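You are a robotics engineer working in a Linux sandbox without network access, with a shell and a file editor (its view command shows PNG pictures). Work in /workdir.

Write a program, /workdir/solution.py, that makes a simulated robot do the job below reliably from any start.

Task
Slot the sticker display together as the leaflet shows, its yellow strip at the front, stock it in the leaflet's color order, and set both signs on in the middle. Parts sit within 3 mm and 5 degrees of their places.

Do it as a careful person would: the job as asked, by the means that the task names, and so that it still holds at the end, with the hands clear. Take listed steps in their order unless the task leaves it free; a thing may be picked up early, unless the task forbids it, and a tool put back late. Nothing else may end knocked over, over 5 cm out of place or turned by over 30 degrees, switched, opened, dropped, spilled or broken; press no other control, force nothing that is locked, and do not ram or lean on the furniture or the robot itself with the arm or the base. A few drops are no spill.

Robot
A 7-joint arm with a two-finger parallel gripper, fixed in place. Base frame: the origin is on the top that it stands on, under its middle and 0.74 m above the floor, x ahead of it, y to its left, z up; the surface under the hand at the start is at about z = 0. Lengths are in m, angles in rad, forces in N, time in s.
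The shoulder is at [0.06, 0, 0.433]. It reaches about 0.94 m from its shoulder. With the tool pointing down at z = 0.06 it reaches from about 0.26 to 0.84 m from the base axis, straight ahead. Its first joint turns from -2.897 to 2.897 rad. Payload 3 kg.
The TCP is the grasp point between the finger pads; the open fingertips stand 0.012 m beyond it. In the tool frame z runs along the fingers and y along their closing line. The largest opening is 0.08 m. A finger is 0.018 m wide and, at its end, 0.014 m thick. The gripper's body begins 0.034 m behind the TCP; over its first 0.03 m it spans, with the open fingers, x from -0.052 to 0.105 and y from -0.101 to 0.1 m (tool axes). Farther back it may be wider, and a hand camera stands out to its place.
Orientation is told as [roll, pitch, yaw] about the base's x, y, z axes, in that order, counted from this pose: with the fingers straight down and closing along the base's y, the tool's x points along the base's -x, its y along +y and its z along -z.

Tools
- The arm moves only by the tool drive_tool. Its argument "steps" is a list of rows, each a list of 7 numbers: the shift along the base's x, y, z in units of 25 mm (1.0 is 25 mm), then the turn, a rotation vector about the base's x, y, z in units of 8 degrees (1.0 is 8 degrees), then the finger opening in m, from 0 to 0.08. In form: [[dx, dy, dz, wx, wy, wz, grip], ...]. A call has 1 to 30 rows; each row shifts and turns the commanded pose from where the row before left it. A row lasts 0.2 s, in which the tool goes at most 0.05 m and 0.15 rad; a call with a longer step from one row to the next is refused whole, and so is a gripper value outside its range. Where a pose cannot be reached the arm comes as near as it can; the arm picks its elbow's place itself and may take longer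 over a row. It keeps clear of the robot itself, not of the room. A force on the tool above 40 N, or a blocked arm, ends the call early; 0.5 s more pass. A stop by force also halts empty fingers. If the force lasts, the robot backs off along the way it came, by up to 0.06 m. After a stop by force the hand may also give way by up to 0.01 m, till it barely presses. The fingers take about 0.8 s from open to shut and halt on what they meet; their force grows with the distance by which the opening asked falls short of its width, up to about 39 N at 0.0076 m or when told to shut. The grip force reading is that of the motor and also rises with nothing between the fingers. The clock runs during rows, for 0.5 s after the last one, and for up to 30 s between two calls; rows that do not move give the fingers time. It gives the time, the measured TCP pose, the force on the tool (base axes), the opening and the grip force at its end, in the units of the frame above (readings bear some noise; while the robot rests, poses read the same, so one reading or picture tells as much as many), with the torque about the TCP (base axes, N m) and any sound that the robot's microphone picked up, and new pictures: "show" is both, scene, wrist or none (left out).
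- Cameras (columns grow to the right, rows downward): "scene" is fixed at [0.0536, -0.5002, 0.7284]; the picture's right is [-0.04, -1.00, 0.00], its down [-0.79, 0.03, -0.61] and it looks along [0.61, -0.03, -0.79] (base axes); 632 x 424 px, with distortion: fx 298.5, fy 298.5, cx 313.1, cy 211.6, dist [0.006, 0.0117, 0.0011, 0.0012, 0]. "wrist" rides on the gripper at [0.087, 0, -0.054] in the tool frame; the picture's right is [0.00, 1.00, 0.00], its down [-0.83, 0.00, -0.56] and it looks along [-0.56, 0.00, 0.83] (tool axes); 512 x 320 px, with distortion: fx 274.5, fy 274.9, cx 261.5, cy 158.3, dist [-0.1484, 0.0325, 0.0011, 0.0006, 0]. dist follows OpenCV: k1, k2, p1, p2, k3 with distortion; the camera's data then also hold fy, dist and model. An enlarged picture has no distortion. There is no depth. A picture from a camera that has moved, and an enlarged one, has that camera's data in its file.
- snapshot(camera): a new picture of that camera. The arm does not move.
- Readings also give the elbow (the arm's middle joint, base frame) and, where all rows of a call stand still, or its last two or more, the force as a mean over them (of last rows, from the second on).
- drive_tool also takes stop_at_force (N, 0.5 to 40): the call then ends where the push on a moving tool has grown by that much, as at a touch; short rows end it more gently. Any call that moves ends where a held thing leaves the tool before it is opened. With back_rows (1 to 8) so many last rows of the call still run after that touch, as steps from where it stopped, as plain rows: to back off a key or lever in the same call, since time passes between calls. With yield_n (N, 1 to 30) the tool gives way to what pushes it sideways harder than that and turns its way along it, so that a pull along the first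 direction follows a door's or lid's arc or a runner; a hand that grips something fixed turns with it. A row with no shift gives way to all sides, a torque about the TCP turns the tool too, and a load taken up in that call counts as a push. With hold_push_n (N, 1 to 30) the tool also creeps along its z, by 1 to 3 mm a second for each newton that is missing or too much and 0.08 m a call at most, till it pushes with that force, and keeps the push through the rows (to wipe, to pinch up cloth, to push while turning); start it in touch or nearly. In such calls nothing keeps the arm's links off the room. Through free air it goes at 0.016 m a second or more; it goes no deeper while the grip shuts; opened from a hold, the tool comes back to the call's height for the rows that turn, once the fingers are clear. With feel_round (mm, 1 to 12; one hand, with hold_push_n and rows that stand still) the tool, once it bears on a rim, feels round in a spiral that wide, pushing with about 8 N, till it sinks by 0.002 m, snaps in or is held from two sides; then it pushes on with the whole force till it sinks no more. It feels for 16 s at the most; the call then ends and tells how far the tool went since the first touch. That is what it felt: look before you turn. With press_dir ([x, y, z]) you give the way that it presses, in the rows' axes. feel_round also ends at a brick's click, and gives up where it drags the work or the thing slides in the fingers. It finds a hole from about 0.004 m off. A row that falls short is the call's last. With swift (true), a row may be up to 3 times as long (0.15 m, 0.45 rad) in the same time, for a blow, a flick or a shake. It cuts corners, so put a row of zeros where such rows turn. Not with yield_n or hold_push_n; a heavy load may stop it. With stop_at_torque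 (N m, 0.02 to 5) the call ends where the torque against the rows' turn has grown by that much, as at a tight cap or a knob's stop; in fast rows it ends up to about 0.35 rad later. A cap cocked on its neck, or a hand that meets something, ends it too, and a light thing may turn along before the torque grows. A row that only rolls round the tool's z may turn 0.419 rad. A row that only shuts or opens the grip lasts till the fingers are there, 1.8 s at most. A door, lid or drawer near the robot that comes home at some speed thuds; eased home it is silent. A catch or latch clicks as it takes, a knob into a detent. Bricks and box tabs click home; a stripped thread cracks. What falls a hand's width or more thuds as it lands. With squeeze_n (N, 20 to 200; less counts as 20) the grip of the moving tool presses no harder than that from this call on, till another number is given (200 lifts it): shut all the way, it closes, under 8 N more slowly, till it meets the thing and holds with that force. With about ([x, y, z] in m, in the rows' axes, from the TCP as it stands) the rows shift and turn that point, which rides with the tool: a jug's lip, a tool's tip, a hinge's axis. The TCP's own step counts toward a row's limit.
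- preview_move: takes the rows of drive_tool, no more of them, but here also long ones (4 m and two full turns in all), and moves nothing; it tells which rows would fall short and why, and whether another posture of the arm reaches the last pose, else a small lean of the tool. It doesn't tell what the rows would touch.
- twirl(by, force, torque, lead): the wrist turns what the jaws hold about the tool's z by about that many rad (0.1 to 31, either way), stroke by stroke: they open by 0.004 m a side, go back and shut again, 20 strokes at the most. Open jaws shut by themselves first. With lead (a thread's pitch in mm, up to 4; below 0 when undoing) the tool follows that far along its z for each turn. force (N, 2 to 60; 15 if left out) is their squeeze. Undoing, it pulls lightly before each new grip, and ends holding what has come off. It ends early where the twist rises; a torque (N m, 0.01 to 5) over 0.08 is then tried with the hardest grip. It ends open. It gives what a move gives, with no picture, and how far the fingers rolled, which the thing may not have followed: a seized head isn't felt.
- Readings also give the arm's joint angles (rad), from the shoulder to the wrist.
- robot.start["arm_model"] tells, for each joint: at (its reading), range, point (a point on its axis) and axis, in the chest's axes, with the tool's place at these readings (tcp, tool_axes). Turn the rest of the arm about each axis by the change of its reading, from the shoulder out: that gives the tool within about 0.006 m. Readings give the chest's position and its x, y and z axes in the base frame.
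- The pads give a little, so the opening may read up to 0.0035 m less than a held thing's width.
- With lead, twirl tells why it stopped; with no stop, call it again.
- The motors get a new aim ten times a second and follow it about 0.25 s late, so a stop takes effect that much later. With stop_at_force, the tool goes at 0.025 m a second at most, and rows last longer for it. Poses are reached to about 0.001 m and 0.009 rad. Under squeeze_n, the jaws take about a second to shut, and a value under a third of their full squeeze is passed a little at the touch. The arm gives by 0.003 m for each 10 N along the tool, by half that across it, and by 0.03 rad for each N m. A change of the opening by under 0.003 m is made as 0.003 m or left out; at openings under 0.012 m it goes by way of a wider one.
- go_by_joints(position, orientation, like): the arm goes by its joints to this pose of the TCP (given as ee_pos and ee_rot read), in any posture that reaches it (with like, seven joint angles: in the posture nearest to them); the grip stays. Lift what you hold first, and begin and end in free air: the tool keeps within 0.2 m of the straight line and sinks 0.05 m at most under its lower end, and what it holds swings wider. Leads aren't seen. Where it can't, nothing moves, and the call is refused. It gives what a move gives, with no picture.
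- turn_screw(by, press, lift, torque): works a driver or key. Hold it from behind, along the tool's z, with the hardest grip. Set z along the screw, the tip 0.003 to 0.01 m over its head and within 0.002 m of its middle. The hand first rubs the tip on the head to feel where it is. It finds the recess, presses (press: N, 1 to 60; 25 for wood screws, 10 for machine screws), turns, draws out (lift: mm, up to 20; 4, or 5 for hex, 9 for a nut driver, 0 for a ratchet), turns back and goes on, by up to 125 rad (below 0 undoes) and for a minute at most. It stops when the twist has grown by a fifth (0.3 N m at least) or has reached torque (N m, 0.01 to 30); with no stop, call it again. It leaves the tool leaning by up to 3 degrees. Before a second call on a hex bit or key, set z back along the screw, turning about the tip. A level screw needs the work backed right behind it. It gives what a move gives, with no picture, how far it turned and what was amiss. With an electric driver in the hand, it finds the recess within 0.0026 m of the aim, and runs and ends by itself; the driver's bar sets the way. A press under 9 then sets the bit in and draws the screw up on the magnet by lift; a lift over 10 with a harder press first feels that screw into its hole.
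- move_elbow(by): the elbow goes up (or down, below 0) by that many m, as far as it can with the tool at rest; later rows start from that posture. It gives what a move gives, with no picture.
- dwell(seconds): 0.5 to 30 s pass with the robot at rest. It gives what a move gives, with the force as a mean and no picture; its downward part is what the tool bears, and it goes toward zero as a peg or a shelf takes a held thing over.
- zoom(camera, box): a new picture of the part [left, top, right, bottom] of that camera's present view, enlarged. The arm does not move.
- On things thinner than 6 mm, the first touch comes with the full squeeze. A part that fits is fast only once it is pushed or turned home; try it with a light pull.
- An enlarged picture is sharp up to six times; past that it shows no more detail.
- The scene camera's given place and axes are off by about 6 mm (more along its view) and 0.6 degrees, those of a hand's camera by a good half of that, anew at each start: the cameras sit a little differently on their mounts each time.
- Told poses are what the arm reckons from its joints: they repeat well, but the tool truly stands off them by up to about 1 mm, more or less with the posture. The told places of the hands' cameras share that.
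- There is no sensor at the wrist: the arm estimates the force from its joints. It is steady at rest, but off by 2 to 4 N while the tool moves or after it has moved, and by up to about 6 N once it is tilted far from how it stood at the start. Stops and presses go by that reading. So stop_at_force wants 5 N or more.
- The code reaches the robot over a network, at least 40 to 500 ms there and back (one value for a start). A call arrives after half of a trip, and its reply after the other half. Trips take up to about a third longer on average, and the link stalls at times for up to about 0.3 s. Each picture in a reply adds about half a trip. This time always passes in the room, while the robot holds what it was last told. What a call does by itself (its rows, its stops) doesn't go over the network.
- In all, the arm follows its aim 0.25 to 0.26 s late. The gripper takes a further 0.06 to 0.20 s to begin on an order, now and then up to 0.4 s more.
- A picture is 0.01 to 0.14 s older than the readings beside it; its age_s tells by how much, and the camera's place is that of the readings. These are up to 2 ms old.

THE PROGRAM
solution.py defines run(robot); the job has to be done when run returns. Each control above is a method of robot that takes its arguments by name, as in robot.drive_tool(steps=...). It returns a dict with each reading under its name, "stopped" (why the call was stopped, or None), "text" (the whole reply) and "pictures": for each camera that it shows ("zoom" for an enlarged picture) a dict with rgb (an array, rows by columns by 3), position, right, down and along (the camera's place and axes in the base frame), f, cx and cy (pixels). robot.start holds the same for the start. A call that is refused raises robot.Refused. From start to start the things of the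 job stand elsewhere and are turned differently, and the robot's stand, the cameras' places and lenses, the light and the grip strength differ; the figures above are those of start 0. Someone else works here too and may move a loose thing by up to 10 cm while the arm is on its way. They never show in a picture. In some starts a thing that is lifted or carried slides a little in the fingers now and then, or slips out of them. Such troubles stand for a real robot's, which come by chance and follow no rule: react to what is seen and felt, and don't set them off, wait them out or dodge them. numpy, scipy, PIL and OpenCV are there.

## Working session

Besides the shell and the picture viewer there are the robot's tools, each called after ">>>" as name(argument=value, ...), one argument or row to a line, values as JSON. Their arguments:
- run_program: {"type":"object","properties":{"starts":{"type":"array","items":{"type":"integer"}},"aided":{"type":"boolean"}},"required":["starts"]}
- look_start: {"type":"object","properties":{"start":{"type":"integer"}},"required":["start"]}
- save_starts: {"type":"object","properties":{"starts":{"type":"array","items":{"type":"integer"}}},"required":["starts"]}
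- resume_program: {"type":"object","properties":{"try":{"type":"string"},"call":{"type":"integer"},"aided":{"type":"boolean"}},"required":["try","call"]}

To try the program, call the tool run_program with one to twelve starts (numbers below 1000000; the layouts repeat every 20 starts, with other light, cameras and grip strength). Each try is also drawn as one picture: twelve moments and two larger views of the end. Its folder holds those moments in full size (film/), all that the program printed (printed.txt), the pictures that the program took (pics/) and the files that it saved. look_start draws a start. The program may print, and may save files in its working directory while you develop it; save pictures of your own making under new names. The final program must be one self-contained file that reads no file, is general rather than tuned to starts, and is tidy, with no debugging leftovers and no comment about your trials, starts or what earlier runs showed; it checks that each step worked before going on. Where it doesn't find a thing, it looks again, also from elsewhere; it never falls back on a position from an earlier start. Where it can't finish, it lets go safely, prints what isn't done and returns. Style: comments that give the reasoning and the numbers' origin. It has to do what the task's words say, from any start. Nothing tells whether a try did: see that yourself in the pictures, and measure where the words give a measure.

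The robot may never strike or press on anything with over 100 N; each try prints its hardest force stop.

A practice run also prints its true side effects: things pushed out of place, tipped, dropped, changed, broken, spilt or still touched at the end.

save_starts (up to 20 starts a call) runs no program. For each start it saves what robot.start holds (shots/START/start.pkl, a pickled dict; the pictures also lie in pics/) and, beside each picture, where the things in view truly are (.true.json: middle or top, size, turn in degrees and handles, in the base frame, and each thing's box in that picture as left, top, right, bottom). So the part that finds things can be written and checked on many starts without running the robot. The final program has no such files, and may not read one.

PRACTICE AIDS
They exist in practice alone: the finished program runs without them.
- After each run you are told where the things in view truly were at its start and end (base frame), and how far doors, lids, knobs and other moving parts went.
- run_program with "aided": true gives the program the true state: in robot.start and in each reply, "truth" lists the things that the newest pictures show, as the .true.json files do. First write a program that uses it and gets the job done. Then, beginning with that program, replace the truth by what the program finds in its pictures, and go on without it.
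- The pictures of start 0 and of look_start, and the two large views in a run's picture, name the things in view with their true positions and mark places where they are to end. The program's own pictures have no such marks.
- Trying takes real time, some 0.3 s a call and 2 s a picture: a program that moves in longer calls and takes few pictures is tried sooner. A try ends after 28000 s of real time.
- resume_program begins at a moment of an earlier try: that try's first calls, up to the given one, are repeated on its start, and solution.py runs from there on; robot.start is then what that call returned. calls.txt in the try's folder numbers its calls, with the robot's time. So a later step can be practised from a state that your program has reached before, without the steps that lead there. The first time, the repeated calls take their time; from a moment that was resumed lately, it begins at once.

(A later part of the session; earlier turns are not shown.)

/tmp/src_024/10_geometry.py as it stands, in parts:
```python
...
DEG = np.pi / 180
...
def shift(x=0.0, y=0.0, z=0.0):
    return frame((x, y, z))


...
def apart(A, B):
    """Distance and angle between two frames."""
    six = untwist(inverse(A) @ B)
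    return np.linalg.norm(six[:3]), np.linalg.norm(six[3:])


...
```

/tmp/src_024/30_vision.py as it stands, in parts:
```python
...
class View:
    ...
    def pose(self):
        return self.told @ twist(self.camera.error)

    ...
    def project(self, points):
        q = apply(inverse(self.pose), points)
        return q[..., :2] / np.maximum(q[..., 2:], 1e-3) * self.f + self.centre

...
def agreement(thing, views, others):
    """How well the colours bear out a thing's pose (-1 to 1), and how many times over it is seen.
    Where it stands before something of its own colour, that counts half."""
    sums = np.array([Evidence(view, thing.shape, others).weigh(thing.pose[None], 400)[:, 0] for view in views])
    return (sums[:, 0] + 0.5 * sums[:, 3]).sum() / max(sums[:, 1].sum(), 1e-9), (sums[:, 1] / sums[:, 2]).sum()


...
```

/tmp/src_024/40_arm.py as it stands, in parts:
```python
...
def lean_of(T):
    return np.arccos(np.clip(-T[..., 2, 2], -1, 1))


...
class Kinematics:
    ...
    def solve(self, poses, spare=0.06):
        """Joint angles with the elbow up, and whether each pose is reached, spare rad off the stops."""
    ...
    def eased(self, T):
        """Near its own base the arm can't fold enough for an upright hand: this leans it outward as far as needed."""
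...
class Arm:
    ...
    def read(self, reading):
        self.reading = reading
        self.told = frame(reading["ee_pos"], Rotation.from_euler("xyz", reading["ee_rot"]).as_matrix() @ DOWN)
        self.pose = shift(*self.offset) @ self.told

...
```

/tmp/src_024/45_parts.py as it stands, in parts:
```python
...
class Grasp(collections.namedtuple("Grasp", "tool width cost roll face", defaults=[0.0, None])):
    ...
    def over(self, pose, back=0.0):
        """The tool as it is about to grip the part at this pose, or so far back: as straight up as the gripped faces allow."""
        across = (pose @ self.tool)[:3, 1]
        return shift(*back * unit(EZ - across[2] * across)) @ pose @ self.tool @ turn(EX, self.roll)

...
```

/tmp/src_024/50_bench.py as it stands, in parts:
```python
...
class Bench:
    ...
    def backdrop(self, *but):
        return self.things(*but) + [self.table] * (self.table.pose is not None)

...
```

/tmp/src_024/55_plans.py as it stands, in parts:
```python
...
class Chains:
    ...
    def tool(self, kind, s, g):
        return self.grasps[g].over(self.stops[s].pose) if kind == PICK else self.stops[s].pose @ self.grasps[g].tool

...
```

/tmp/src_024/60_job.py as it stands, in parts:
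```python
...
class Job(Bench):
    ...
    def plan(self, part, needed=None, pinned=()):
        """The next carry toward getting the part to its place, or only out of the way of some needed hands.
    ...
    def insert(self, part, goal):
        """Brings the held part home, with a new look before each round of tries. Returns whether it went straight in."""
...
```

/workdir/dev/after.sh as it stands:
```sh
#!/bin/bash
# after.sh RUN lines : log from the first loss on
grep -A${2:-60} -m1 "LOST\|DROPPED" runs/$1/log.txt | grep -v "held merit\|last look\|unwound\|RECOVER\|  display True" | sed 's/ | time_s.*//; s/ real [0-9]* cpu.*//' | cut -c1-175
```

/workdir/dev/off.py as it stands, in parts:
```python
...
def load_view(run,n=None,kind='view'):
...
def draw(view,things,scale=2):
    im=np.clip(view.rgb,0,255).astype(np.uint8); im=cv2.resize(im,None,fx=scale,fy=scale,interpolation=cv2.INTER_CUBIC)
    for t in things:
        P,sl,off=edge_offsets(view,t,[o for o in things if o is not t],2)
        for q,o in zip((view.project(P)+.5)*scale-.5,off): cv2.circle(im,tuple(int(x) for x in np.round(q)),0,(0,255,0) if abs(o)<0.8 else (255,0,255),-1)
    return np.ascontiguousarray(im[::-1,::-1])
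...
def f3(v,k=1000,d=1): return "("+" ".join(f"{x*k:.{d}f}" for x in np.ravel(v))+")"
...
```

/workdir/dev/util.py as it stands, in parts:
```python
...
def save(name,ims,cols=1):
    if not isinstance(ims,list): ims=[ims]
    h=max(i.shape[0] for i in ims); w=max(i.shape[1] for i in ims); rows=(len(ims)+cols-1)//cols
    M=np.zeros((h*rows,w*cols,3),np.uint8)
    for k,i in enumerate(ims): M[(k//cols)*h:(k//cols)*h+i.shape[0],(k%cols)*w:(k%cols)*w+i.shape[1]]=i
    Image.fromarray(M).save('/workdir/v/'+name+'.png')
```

```bash
cd /workdir && cat > /tmp/k.py <<'EOF'
exec(open('/workdir/dev/off.py').read().split("if __name__")[0])
job,v=load_view('024_start75',49); p=job.by['high step']
c=job.plan(p); T=p.pose@c.grasp.tool
print(c.part.name,c.grasp.roll/DEG,f3(c.grasp.tool[:3,3]),lean_of(T)/DEG, lean_of(c.grasp.over(p.pose))/DEG)
for name,T in (('tool',T),('over',c.grasp.over(p.pose))):
  for z in (0,.01,.015,.02,.04,.08,.12):
    U=shift(z=z)@T; E=job.arm.chain.eased(U); j,r=job.arm.chain.solve([U]); print(name,z,'%.1f'%(apart(U,E)[1]/DEG),r,j.round(2))
EOF
python /tmp/k.py; sed -n 49,54p runs/024_start75/calls.txt | cut -c1-400; grep -A1 "STOPPED" runs/024_start75/log.txt | cut -c200-700
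```

```text
high step -20.0 (0.0 0.0 45.0) 0.09905892928256733 19.901085067254865
tool 0 18.0 [False] [[ 0.66  0.67 -0.    2.98 -0.   -0.52 -0.13]]
tool 0.01 21.0 [False] [[ 0.66  0.61 -0.    2.98  0.   -0.52 -0.13]]
tool 0.015 21.0 [False] [[ 0.66  0.58 -0.    2.98  0.   -0.52 -0.13]]
tool 0.02 22.5 [False] [[ 0.66  0.55 -0.    2.98  0.   -0.5  -0.13]]
tool 0.04 25.5 [False] [[ 0.66  0.39  0.    2.98  0.01 -0.4  -0.13]]
tool 0.08 30.0 [ True] [[ 1.13  0.21 -0.07  2.94  1.94  0.02 -1.66]]
tool 0.12 31.5 [False] [[ 0.6  -1.67 -0.08  2.98 -0.08  1.34 -0.14]]
over 0 7.5 [ True] [[-0.36  0.77  0.67  2.98  0.53 -0.33 -1.07]]
over 0.01 10.5 [ True] [[-0.57  0.94  0.93  2.88  1.17 -0.46 -1.68]]
over 0.015 12.0 [ True] [[-0.04  0.6   0.59  2.74  2.    0.01 -2.31]]
over 0.02 13.5 [ True] [[ 0.11  0.51  0.49  2.8   1.87  0.11 -2.1 ]]
over 0.04 18.0 [ True] [[ 0.41  0.34  0.26  2.89  1.71  0.26 -1.84]]
over 0.08 22.5 [False] [[ 0.65  0.09  0.06  2.98  1.43  0.34 -1.5 ]]
over 0.12 27.0 [False] [[ 0.13 -0.28  0.58  2.98  1.13  0.56 -1.17]]
49 121.8 s zoom
50 123.3 s drive_tool
51 124.5 s drive_tool
52 125.5 s drive_tool
53 129.2 s drive_tool
54 136.3 s drive_tool
, 0.1259, 0.0583] ee_rot: [0.344, 0.023, 0.779] contact_force: [-0.6, 0.2, 2.6] torque: [0.01, 0.03, -0.36] finger_gap: 0.0232 grasp_force: 31.0 joint angles: [-0.337, 0.717, 0.668, 2.986, 0.525, -0.274, -1.026] elbow: [0.3191, -0.0361, 0.629] joints allow a turn about t
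ow the measured one)
```

```bash
cd /workdir && for s in 83 84; do echo "== $s"; dev/after.sh 024_start$s 130 | head -64; done
```

```text
== 83
[ 80  169s]   DROPPED ON PURPOSE left side from 90 mm
[ 80  169s]   LOST left side
[ 80  169s] TROUBLE in hover : it slipped out of the fingers
[ 82  171s] LEFT SIDE
[ 84  173s]   seek left side False False 
[ 94  205s]   STUDIED left side False [0.61, 1.03] own 0.00 False 
[ 99  221s]   seek left side False False 
[107  249s]   STUDIED left side False [0.66, 1.07] own 0.00 False 
[112  268s]   seek left side False False 
[120  297s]   STUDIED left side False [0.59, 0.92] own 0.00 False 
[133  331s]   seek left side False False 
[142  363s]   STUDIED left side False [0.66, 1.07] own 0.00 False 
[160  424s]   seek left side False False 
[168  451s]   STUDIED left side False [0.59, 1.04] own 0.00 False 
[168  451s] TROUBLE in find : the left side was not found
[170  455s] LEFT SIDE
[183  487s]   seek left side False False 
[192  520s]   STUDIED left side False [0.6, 1.04] own 0.00 False 
[210  581s]   seek left side False False 
[218  608s]   STUDIED left side False [0.44, 1.03] own 0.00 False 
[218  608s] TROUBLE in find : the left side was not found
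[220  613s] LEFT SIDE
[233  644s]   seek left side False False 
[242  678s]   STUDIED left side False [0.63, 1.06] own 0.00 False 
[260  738s]   seek left side False False 
[268  766s]   STUDIED left side False [0.59, 1.03] own 0.00 False 
[268  766s] TROUBLE in find : the left side was not found
[270  770s] LEFT SIDE
[283  802s]   seek left side False False 
[292  835s]   STUDIED left side False [0.63, 0.93] own 0.00 False 
[310  896s]   seek left side False False 
[318  923s]   STUDIED left side False [0.64, 1.01] own 0.00 False 
[318  923s] TROUBLE in find : the left side was not found
[320  927s] LEFT SIDE
[333  959s]   seek left side False False 
[342  991s]   STUDIED left side False [0.63, 1.0] own 0.00 False 
[360 1052s]   seek left side False False 
[368 1080s]   STUDIED left side False [0.61, 1.04] own 0.00 False 
[368 1080s] TROUBLE in find : the left side was not found
[372 1086s] TROUBLE in travel : there is no free way to where the hand should go
[372 1086s] END real 2549
== 84
[ 75  158s]   DROPPED ON PURPOSE right side from 91 mm
[ 75  158s]   LOST right side
[ 75  158s] TROUBLE in hover : it slipped out of the fingers
[ 77  160s] RIGHT SIDE
[ 79  163s]   seek right side False False 
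[ 88  190s]   STUDIED right side True [0.68, 1.13] own 0.00 at (36 117 42) up [ 0.2  -0.    0.98]  TRUE-est (1 0 -1) tilt 102/12 yaw 0
[ 95  204s]   took right side (22 0 76) w 6 open 24 gap 6.1 lean 12 roll 0 price 3.46 r 0.51  TRUE-est (1 -2 -1) tilt 102/12 yaw 0
[ 99  220s]   lower h=9.8 off (-0.1 -1.6) F (-1 -0 2)  
[100  223s]   lower h=9.1 off (-0.2 -2.6) F (-3 1 1)  
[101  227s]   lower h=2.3 off (-0.6 -1.0) F (-1 2 0)  
[106  234s]   inspect right side ok 2 merit 1.16 0.7 mm 0.6 deg (0.1 -1.1 -0.4)  TRUE-est (1 2 2) tilt 87/1 yaw 0
[106  234s] FRONT RAIL
[113  246s]   took front rail (-12 0 24) w 5 open 12 gap 4.4 lean 0 roll 0 price 4.12 r 0.55  TRUE-est (1 0 0) tilt 0/0 yaw 0
[116  254s]   lower h=6.6 off (-0.6 -0.5) F (-1 1 1)  
[117  256s]   lower h=6.4 off (-0.5 -1.1) F (-2 0 1)  
[118  258s]   lower h=6.7 off (-0.5 -0.1) F (-2 -0 2)  
[119  260s]   lower h=6.7 off (-0.4 -0.4) F (-2 -1 2)  
[120  261s]   lower h=6.9 off (-0.4 -0.5) F (-2 -0 1)  
[121  263s]   lower h=6.5 off (-0.4 -1.0) F (-2 1 1)  
[122  265s]   lower h=7.6 off (-0.1 0.5) F (-4 -1 0)  
[123  267s]   lower h=6.6 off (-0.2 -1.5) F (-2 0 0)  
[124  269s]   lower h=7.3 off (0.0 -0.7) F (-4 -0 0)  
[125  271s]   lower h=7.2 off (0.5 0.3) F (-2 -0 0)  
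[128  277s]   lower h=7.2 off (0.4 0.3) F (-1 -0 0)  
[129  279s]   lower h=7.0 off (0.4 1.1) F (-2 0 0)  
[130  282s]   lower h=6.9 off (0.3 1.1) F (-1 -0 2)  
[131  283s]   lower h=6.3 off (0.4 -0.3) F (-2 0 1)  
[132  285s]   lower h=6.5 off (0.4 0.1) F (-2 -0 1)  
[133  287s]   lower h=6.7 off (0.2 0.5) F (-1 -0 2)  
[134  289s]   lower h=7.1 off (0.4 1.5) F (-1 -2 1)  
[135  291s]   lower h=6.2 off (-0.3 -0.2) F (-1 -2 1)  
[136  293s]   lower h=6.8 off (0.3 0.8) F (-1 -2 1)  
[137  295s]   lower h=6.7 off (-0.5 1.0) F (2 -2 -0)  
[140  301s]   lower h=6.3 off (0.5 0.7) F (-2 -2 2)  
[141  303s]   lower h=6.0 off (0.6 0.5) F (-1 -1 1)  
[142  305s]   lower h=6.3 off (0.7 0.8) F (-2 -1 1)  
[143  307s]   lower h=6.2 off (-0.1 -0.2) F (-1 -0 1)  
[144  309s]   lower h=6.3 off (0.2 0.3) F (-2 -0 1)  
[145  311s]   lower h=6.3 off (-0.3 0.1) F (-0 -0 0)  
[146  313s]   lower h=6.5 off (-0.3 0.9) F (-0 -1 -0)  
[147  314s]   lower h=5.8 off (0.2 -0.9) F (-1 -0 1)  
[148  316s]   lower h=6.1 off (0.4 -0.3) F (-2 0 1)  
[149  318s]   lower h=6.3 off (-0.2 0.9) F (2 0 -0)  
[149  318s] TROUBLE in insert : the front rail does not go in
[152  331s]   lower h=-0.8 off (-0.0 0.7) F (-2 -0 2)  
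[154  334s]   parked at (-253 116 -18) up [0. 0. 1.]
[154  334s] FRONT RAIL
[162  362s]   STUDIED front rail True [1.85] own 1.86 at (-253 116 -7) up [ 0. -0.  1.]  TRUE-est (1 0 -0) tilt 0/0 yaw -0
[169  373s]   took front rail (-12 0 24) w 5 open 23 gap 4.4 lean 0 roll 0 price 3.66 r 0.37  TRUE-est (2 -0 -0) tilt 0/0 yaw -0
[172  382s]   lower h=10.3 off (-0.4 -0.6) F (-2 -1 -0)  
[173  384s]   lower h=10.5 off (-0.1 -0.4) F (-2 -1 0)  
[174  386s]   lower h=9.7 off (-0.2 -0.9) F (-1 0 1)  
[175  388s]   lower h=10.5 off (0.0 -0.2) F (-1 0 1)  
[176  391s]   lower h=9.9 off (-0.3 0.0) F (-0 -0 2)  
[177  393s]   lower h=10.8 off (-0.3 1.2) F (-2 -3 2)  
[178  395s]   lower h=9.8 off (0.4 -0.2) F (-1 -0 2)  
[179  397s]   lower h=9.9 off (0.7 0.3) F (-2 -1 1)  
[180  400s]   lower h=9.1 off (-0.1 0.2) F (0 -2 1)  
[183  405s]   lower h=16.5 off (1.3 -0.0) F (-2 -1 1)  
[184  407s]   lower h=13.7 off (0.6 -0.8) F (-1 -0 2)  
[185  409s]   lower h=11.2 off (-0.1 0.2) F (-2 0 1)  
[186  411s]   lower h=10.8 off (0.1 -1.2) F (-1 -0 1)  
[187  413s]   lower h=11.2 off (0.2 -0.9) F (-3 0 1)  
[188  416s]   lower h=11.1 off (0.1 0.1) F (-2 -0 1)  
```

```bash
cd /workdir && cat > /tmp/k.py <<'EOF'
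exec(open('/workdir/dev/off.py').read().split("if __name__")[0])
ims=[]
for run,lo,hi in [('024_start83',84,94),('024_start84',79,88),('024_start87',0,0),('024_start88',0,0)]:
    fs=sorted(int(f[-7:-4]) for f in glob.glob(f'/workdir/runs/{run}/view*.pkl'))
    ns=[n for n in fs if lo<n<=hi] if hi else fs[-3:]
    print(run,ns)
    for n in ns[:3]:
        job,v=load_view(run,n); ims.append(cv2.resize(np.ascontiguousarray(v.rgb.astype(np.uint8)[::-1,::-1]),(384,240)))
save('a',ims,3)
EOF
python /tmp/k.py; for s in 87 88 89; do echo "== $s"; dev/after.sh 024_start$s 130 | head -24; done
```

```text
024_start83 [88, 90, 94]
024_start84 [83, 85, 88]
024_start87 [146, 148, 151]
024_start88 [223, 225, 228]
== 87
[104  227s]   DROPPED ON PURPOSE middle rail from 102 mm
[104  227s]   LOST middle rail
[104  227s] TROUBLE in hover : it slipped out of the fingers
[106  229s] MIDDLE RAIL
[108  233s]   seek middle rail True (603.9 -65.4 11.3)  TRUE-est (0 0 1) tilt 90/90 yaw -0
[115  255s]   STUDIED middle rail True [1.75] own 1.75 at (-18 -88 -15) up [ 0.  1. -0.]  TRUE-est (-0 -0 1) tilt 90/90 yaw 0
[115  255s]   plan middle rail cpu 1.0 None
[115  255s] TROUBLE in approach : there is no way to grip the middle rail
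[117  260s] MIDDLE RAIL
[124  286s]   STUDIED middle rail True [1.72] own 1.73 at (-18 -88 -15) up [-0.  1. -0.]  TRUE-est (-0 -0 1) tilt 90/90 yaw 0
[124  286s]   plan middle rail cpu 1.0 None
[124  286s] TROUBLE in approach : there is no way to grip the middle rail
[126  290s] MIDDLE RAIL
[133  317s]   STUDIED middle rail True [1.75] own 1.75 at (-18 -88 -15) up [-0.  1. -0.]  TRUE-est (-0 -0 1) tilt 90/90 yaw -0
[133  317s]   plan middle rail cpu 1.0 None
[133  317s] TROUBLE in approach : there is no way to grip the middle rail
[135  321s] MIDDLE RAIL
[142  349s]   STUDIED middle rail True [1.75] own 1.75 at (-18 -88 -15) up [-0.  1. -0.]  TRUE-est (-0 -0 1) tilt 90/90 yaw -0
[142  349s]   plan middle rail cpu 1.1 None
[142  349s] TROUBLE in approach : there is no way to grip the middle rail
[144  353s] MIDDLE RAIL
[151  380s]   STUDIED middle rail True [1.74] own 1.74 at (-18 -88 -15) up [-0.  1. -0.]  TRUE-est (-0 -0 1) tilt 90/90 yaw -0
[151  380s]   plan middle rail cpu 0.9 None
[151  380s] TROUBLE in approach : there is no way to grip the middle rail
== 88
[165  361s]   DROPPED ON PURPOSE small sign from 42 mm
[165  361s]   LOST small sign
[165  361s] TROUBLE in hover : it slipped out of the fingers
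[167  364s] SMALL SIGN
[169  371s]   seek small sign True (449.8 -35.5 25.1) 
[177  396s]   STUDIED small sign True [1.44, 1.45] own 1.43 at (-8 142 -2) up [-0.  0.  1.] 
[184  416s]   took small sign (0 0 35) w 3 open 14 gap 2.4 lean 0 roll 0 price 4.16 r 0.45 
[185  418s] STOPPED stopped in row 10: the held thing left the tool; the commanded pose is now the measured one
[185  418s]   LOST small sign
[185  418s] TROUBLE in move : it slipped out of the fingers
[187  422s] SMALL SIGN
[189  424s]   seek small sign False False 
[198  452s]   STUDIED small sign True [0.76, 1.2] own 0.00 at (60 247 30) up [ 0.7   0.47 -0.54] 
[198  452s]   plan small sign cpu 0.3 None
[198  452s] TROUBLE in approach : there is no way to grip the small sign
[200  456s] SMALL SIGN
[208  484s]   STUDIED small sign True [0.74, 1.26] own 1.16 at (66 239 17) up [ 0.87  0.03 -0.49] 
[208  484s]   plan small sign cpu 0.3 None
[208  484s] TROUBLE in approach : there is no way to grip the small sign
[210  489s] SMALL SIGN
[219  518s]   STUDIED small sign True [1.04, 0.94] own 1.15 at (66 240 17) up [ 0.87  0.04 -0.49] 
[219  518s]   plan small sign cpu 0.3 None
[219  518s] TROUBLE in approach : there is no way to grip the small sign
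[221  523s] SMALL SIGN
== 89
[109  240s]   LOST middle rail
[109  240s] TROUBLE in move : it slipped out of the fingers
[111  243s] MIDDLE RAIL
[113  248s]   seek middle rail True (482.7 -342.3 20.1)  TRUE-est (1 -1 -0) tilt 0/0 yaw -0
[122  279s]   STUDIED middle rail True [1.61] own 1.59 at (-199 -99 -7) up [-0.  0.  1.]  TRUE-est (0 -1 -0) tilt 0/0 yaw -0
[124  282s]   seek brown box False False 
[129  290s]   took middle rail (32 0 24) w 5 open 24 gap 4.3 lean 0 roll 0 price 3.97 r 0.60  TRUE-est (0 -1 -0) tilt 0/0 yaw -0
[133  304s]   lower h=10.0 off (0.0 -0.5) F (1 -1 1)  
[134  308s]   lower h=1.2 off (0.7 -0.7) F (1 -2 2)  
[139  315s]   inspect middle rail ok 2 merit 1.88 0.9 mm 0.3 deg (0.2 -0.6 0.6)  TRUE-est (1 0 -1) tilt 0/0 yaw -0
[139  315s] REAR RAIL
[146  326s]   took rear rail (12 0 24) w 5 open 12 gap 4.3 lean 0 roll 0 price 3.77 r 0.50  TRUE-est (-0 -0 0) tilt 0/0 yaw 0
[149  336s]   lower h=0.4 off (0.1 -0.6) F (2 1 2)  
[152  339s]   inspect rear rail ok 1 merit 1.94 0.6 mm 0.1 deg (0.0 -0.6 0.2)  TRUE-est (0 -0 -0) tilt 0/0 yaw 0
[152  339s] BACK PANEL
[159  350s]   took back panel (12 0 42) w 5 open 24 gap 4.3 lean 0 roll 0 price 3.05 r 0.44  TRUE-est (0 -1 0) tilt 0/0 yaw 0
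[162  361s]   lower h=2.0 off (0.4 -0.3) F (-0 -0 2)  
[167  369s]   inspect back panel ok 2 merit 1.61 0.4 mm 0.2 deg (0.3 -0.1 0.2)  TRUE-est (1 -0 -0) tilt 0/0 yaw 0
[167  369s] SMALL SIGN
[174  394s]   STUDIED small sign True [1.11, 1.14] own 1.12 at (45 124 -3) up [-0. -0.  1.] 
[182  417s]   took small sign (0 0 35) w 3 open 24 gap 2.3 lean 20 roll 0 price 4.31 r 0.50 
[185  426s]   lower h=0.3 off (0.1 -0.8) F (2 1 -0)  
[187  429s]   parked at (-182 107 -19) up [0. 0. 1.]
[187  429s] SMALL SIGN
```

View /workdir/v/a.png

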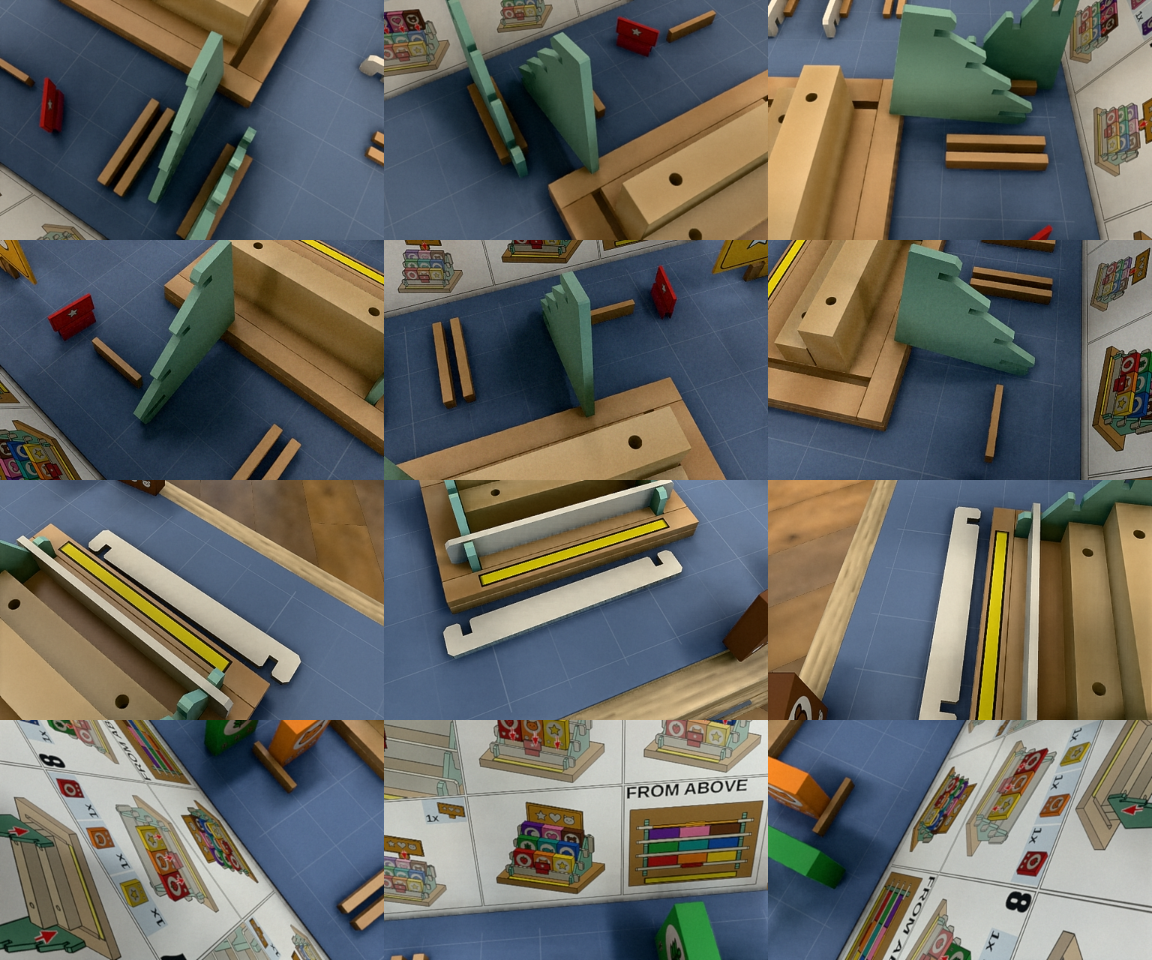

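```bash
cd /workdir && cat > /tmp/k.py <<'EOF'
exec(open('/workdir/dev/off.py').read().split("if __name__")[0])
ims=[]
for run,lo,hi in [('024_start88',181,189),('024_start89',167,174)]:
    fs=sorted(int(f[-7:-4]) for f in glob.glob(f'/workdir/runs/{run}/view*.pkl'))
    ns=[n for n in fs if lo<n<=hi] if hi else fs[-3:]
    print(run,ns)
    for n in ns[:3]:
        job,v=load_view(run,n)
        if run.endswith('89'): p=load_view(run,ns[-1]+2 if ns[-1]+2 in fs else [f for f in fs if f>ns[-1]][0])[0].by['small sign']; im=draw(v,[p],2); c=(v.size-1-v.project(p.middle))*2; x,y=np.clip(c.astype(int)-[192,120],0,np.array(im.shape[1::-1])-[384,240]); ims.append(im[y:y+240,x:x+384]); print(v.size, agreement(p,[v],job.backdrop(job.by['small sign'])))
        else: ims.append(cv2.resize(np.ascontiguousarray(v.rgb.astype(np.uint8)[::-1,::-1]),(384,240)))
ims.insert(2,cv2.resize(cv2.imread(sorted(glob.glob('runs/024_start88/film/*'))[-1])[...,::-1],(384,240)))
save('a',ims,3)
EOF
python /tmp/k.py; grep -A60 -m1 "HEADER SIGN" runs/024_start89/log.txt | cut -c1-170|head -30;  grep -A12  "STUDIED small sign True .1.44" runs/024_start88/log.txt | cut -c1-270|head -12
```

```text
024_start88 [189]
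024_start89 [169, 171, 174]
[512 320] (np.float64(0.6409212184345312), np.float64(1.0))
[512 320] (np.float64(0.5470811602537328), np.float64(1.0))
[512 320] (np.float64(0.5941220741683502), np.float64(1.0))
[200  456s] HEADER SIGN real 1454 cpu 42 j3 0.2
[204  462s]   last look 1.64 (-0.0 -0.0 0.0)(-0.0 -0.0 -0.1) 
[207  468s]   took header sign (0 0 76) w 3 open 23 gap 3.0 lean 0 roll 0 price 3.03 r 0.64 
[210  474s]   DROPPED ON PURPOSE header sign from 86 mm
[210  474s]   LOST header sign
[210  474s] TROUBLE in hover : it slipped out of the fingers
[210  474s]   RECOVER None
[212  476s] HEADER SIGN real 1519 cpu 43 j3 0.0
[214  479s]   seek header sign False False 
[221  501s]   STUDIED header sign True [0.57, 1.45] own 0.00 at (149 106 24) up [0.36 0.   0.93] 
[226  516s]   last look 1.54 (-0.0 -0.2 0.0)(-0.0 -0.0 -0.0) 
[229  522s]   took header sign (0 0 77) w 3 open 24 gap 3.0 lean 11 roll 0 price 3.37 r 0.58 
[231  525s]   held merit 1.69 (0.2 0.0 -0.0)(0.1 -0.0 -0.0) gap 3.0 
[232  531s]   lower h=-0.2 off (0.1 -0.8) F (1 0 1)  
[235  534s]   inspect header sign ok 1 merit 1.56 0.1 mm 0.2 deg (0.1 -0.3 -0.0) 
[235  534s] REVIEW
[239  542s]   inspect low step ok 2 merit 1.44 0.7 mm 0.1 deg (-0.6 -0.2 -0.3)  TRUE-est (1 0 0) tilt 0/0 yaw 0
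[239  542s]   inspect high step ok 2 merit 1.39 0.4 mm 0.2 deg (-0.1 0.4 -0.2)  TRUE-est (1 0 -0) tilt 0/0 yaw 0
[239  542s]   inspect left side ok 2 merit 1.54 0.4 mm 0.6 deg (-0.1 0.8 -0.1)  TRUE-est (1 -1 0) tilt 0/1 yaw 0
[239  542s]   inspect right side ok 2 merit 1.42 0.7 mm 0.2 deg (-0.0 0.3 -0.5)  TRUE-est (-0 -0 0) tilt 0/0 yaw 0
[239  542s]   inspect front rail ok 2 merit 1.80 1.0 mm 0.5 deg (-0.8 -0.4 0.3)  TRUE-est (1 -0 -0) tilt 0/1 yaw 0
[239  542s]   inspect middle rail ok 2 merit 1.80 0.8 mm 0.1 deg (-0.3 -0.5 0.5)  TRUE-est (1 1 -1) tilt 0/0 yaw 0
[239  542s]   inspect rear rail ok 2 merit 1.85 0.7 mm 0.1 deg (-0.6 -0.5 0.2)  TRUE-est (1 0 -0) tilt 0/0 yaw 0
[239  542s]   inspect back panel ok 2 merit 1.18 0.4 mm 0.2 deg (0.0 -0.4 0.2)  TRUE-est (0 -0 -1) tilt 0/0 yaw 0
[239  542s]   inspect small sign ok 2 merit 1.48 0.6 mm 0.3 deg (-0.2 -0.3 -0.6) 
[239  542s]   inspect header sign ok 2 merit 1.76 0.8 mm 0.3 deg (-0.6 0.2 -0.3) 
[239  542s]   RECOVER None
[242  548s] END real 1715
[177  396s]   STUDIED small sign True [1.44, 1.45] own 1.43 at (-8 142 -2) up [-0.  0.  1.] 
[181  410s]   last look 1.27 (0.5 0.2 -0.0)(0.0 -0.0 -0.4) 
[184  416s]   took small sign (0 0 35) w 3 open 14 gap 2.4 lean 0 roll 0 price 4.16 r 0.45 
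[185  418s] STOPPED stopped in row 10: the held thing left the tool; the commanded pose is now the measured one | time_s: 418.4 ee_pos: [0.358, -0.1605, 0.0742] ee_rot: [0.01, 0.0, -1.03] contact_force: [0.7, 0.9, 0.3] torque: [0.01, 0.11, 0.03] finger_gap: 0.0 grasp_fo
[185  418s]   LOST small sign
[185  418s] TROUBLE in move : it slipped out of the fingers
[185  418s]   RECOVER None
[187  422s] SMALL SIGN real 1349 cpu 47 j3 0.4
[189  424s]   seek small sign False False 
[193  431s]   unwound [-0.953, -0.309, 0.883, 2.225, 0.262, 1.127, -0.206] [-0.016, -0.194, 0.012, 2.238, 0.005, 1.091, -0.005]
[198  452s]   STUDIED small sign True [0.76, 1.2] own 0.00 at (60 247 30) up [ 0.7   0.47 -0.54] 
[198  452s]   plan small sign cpu 0.3 None
```

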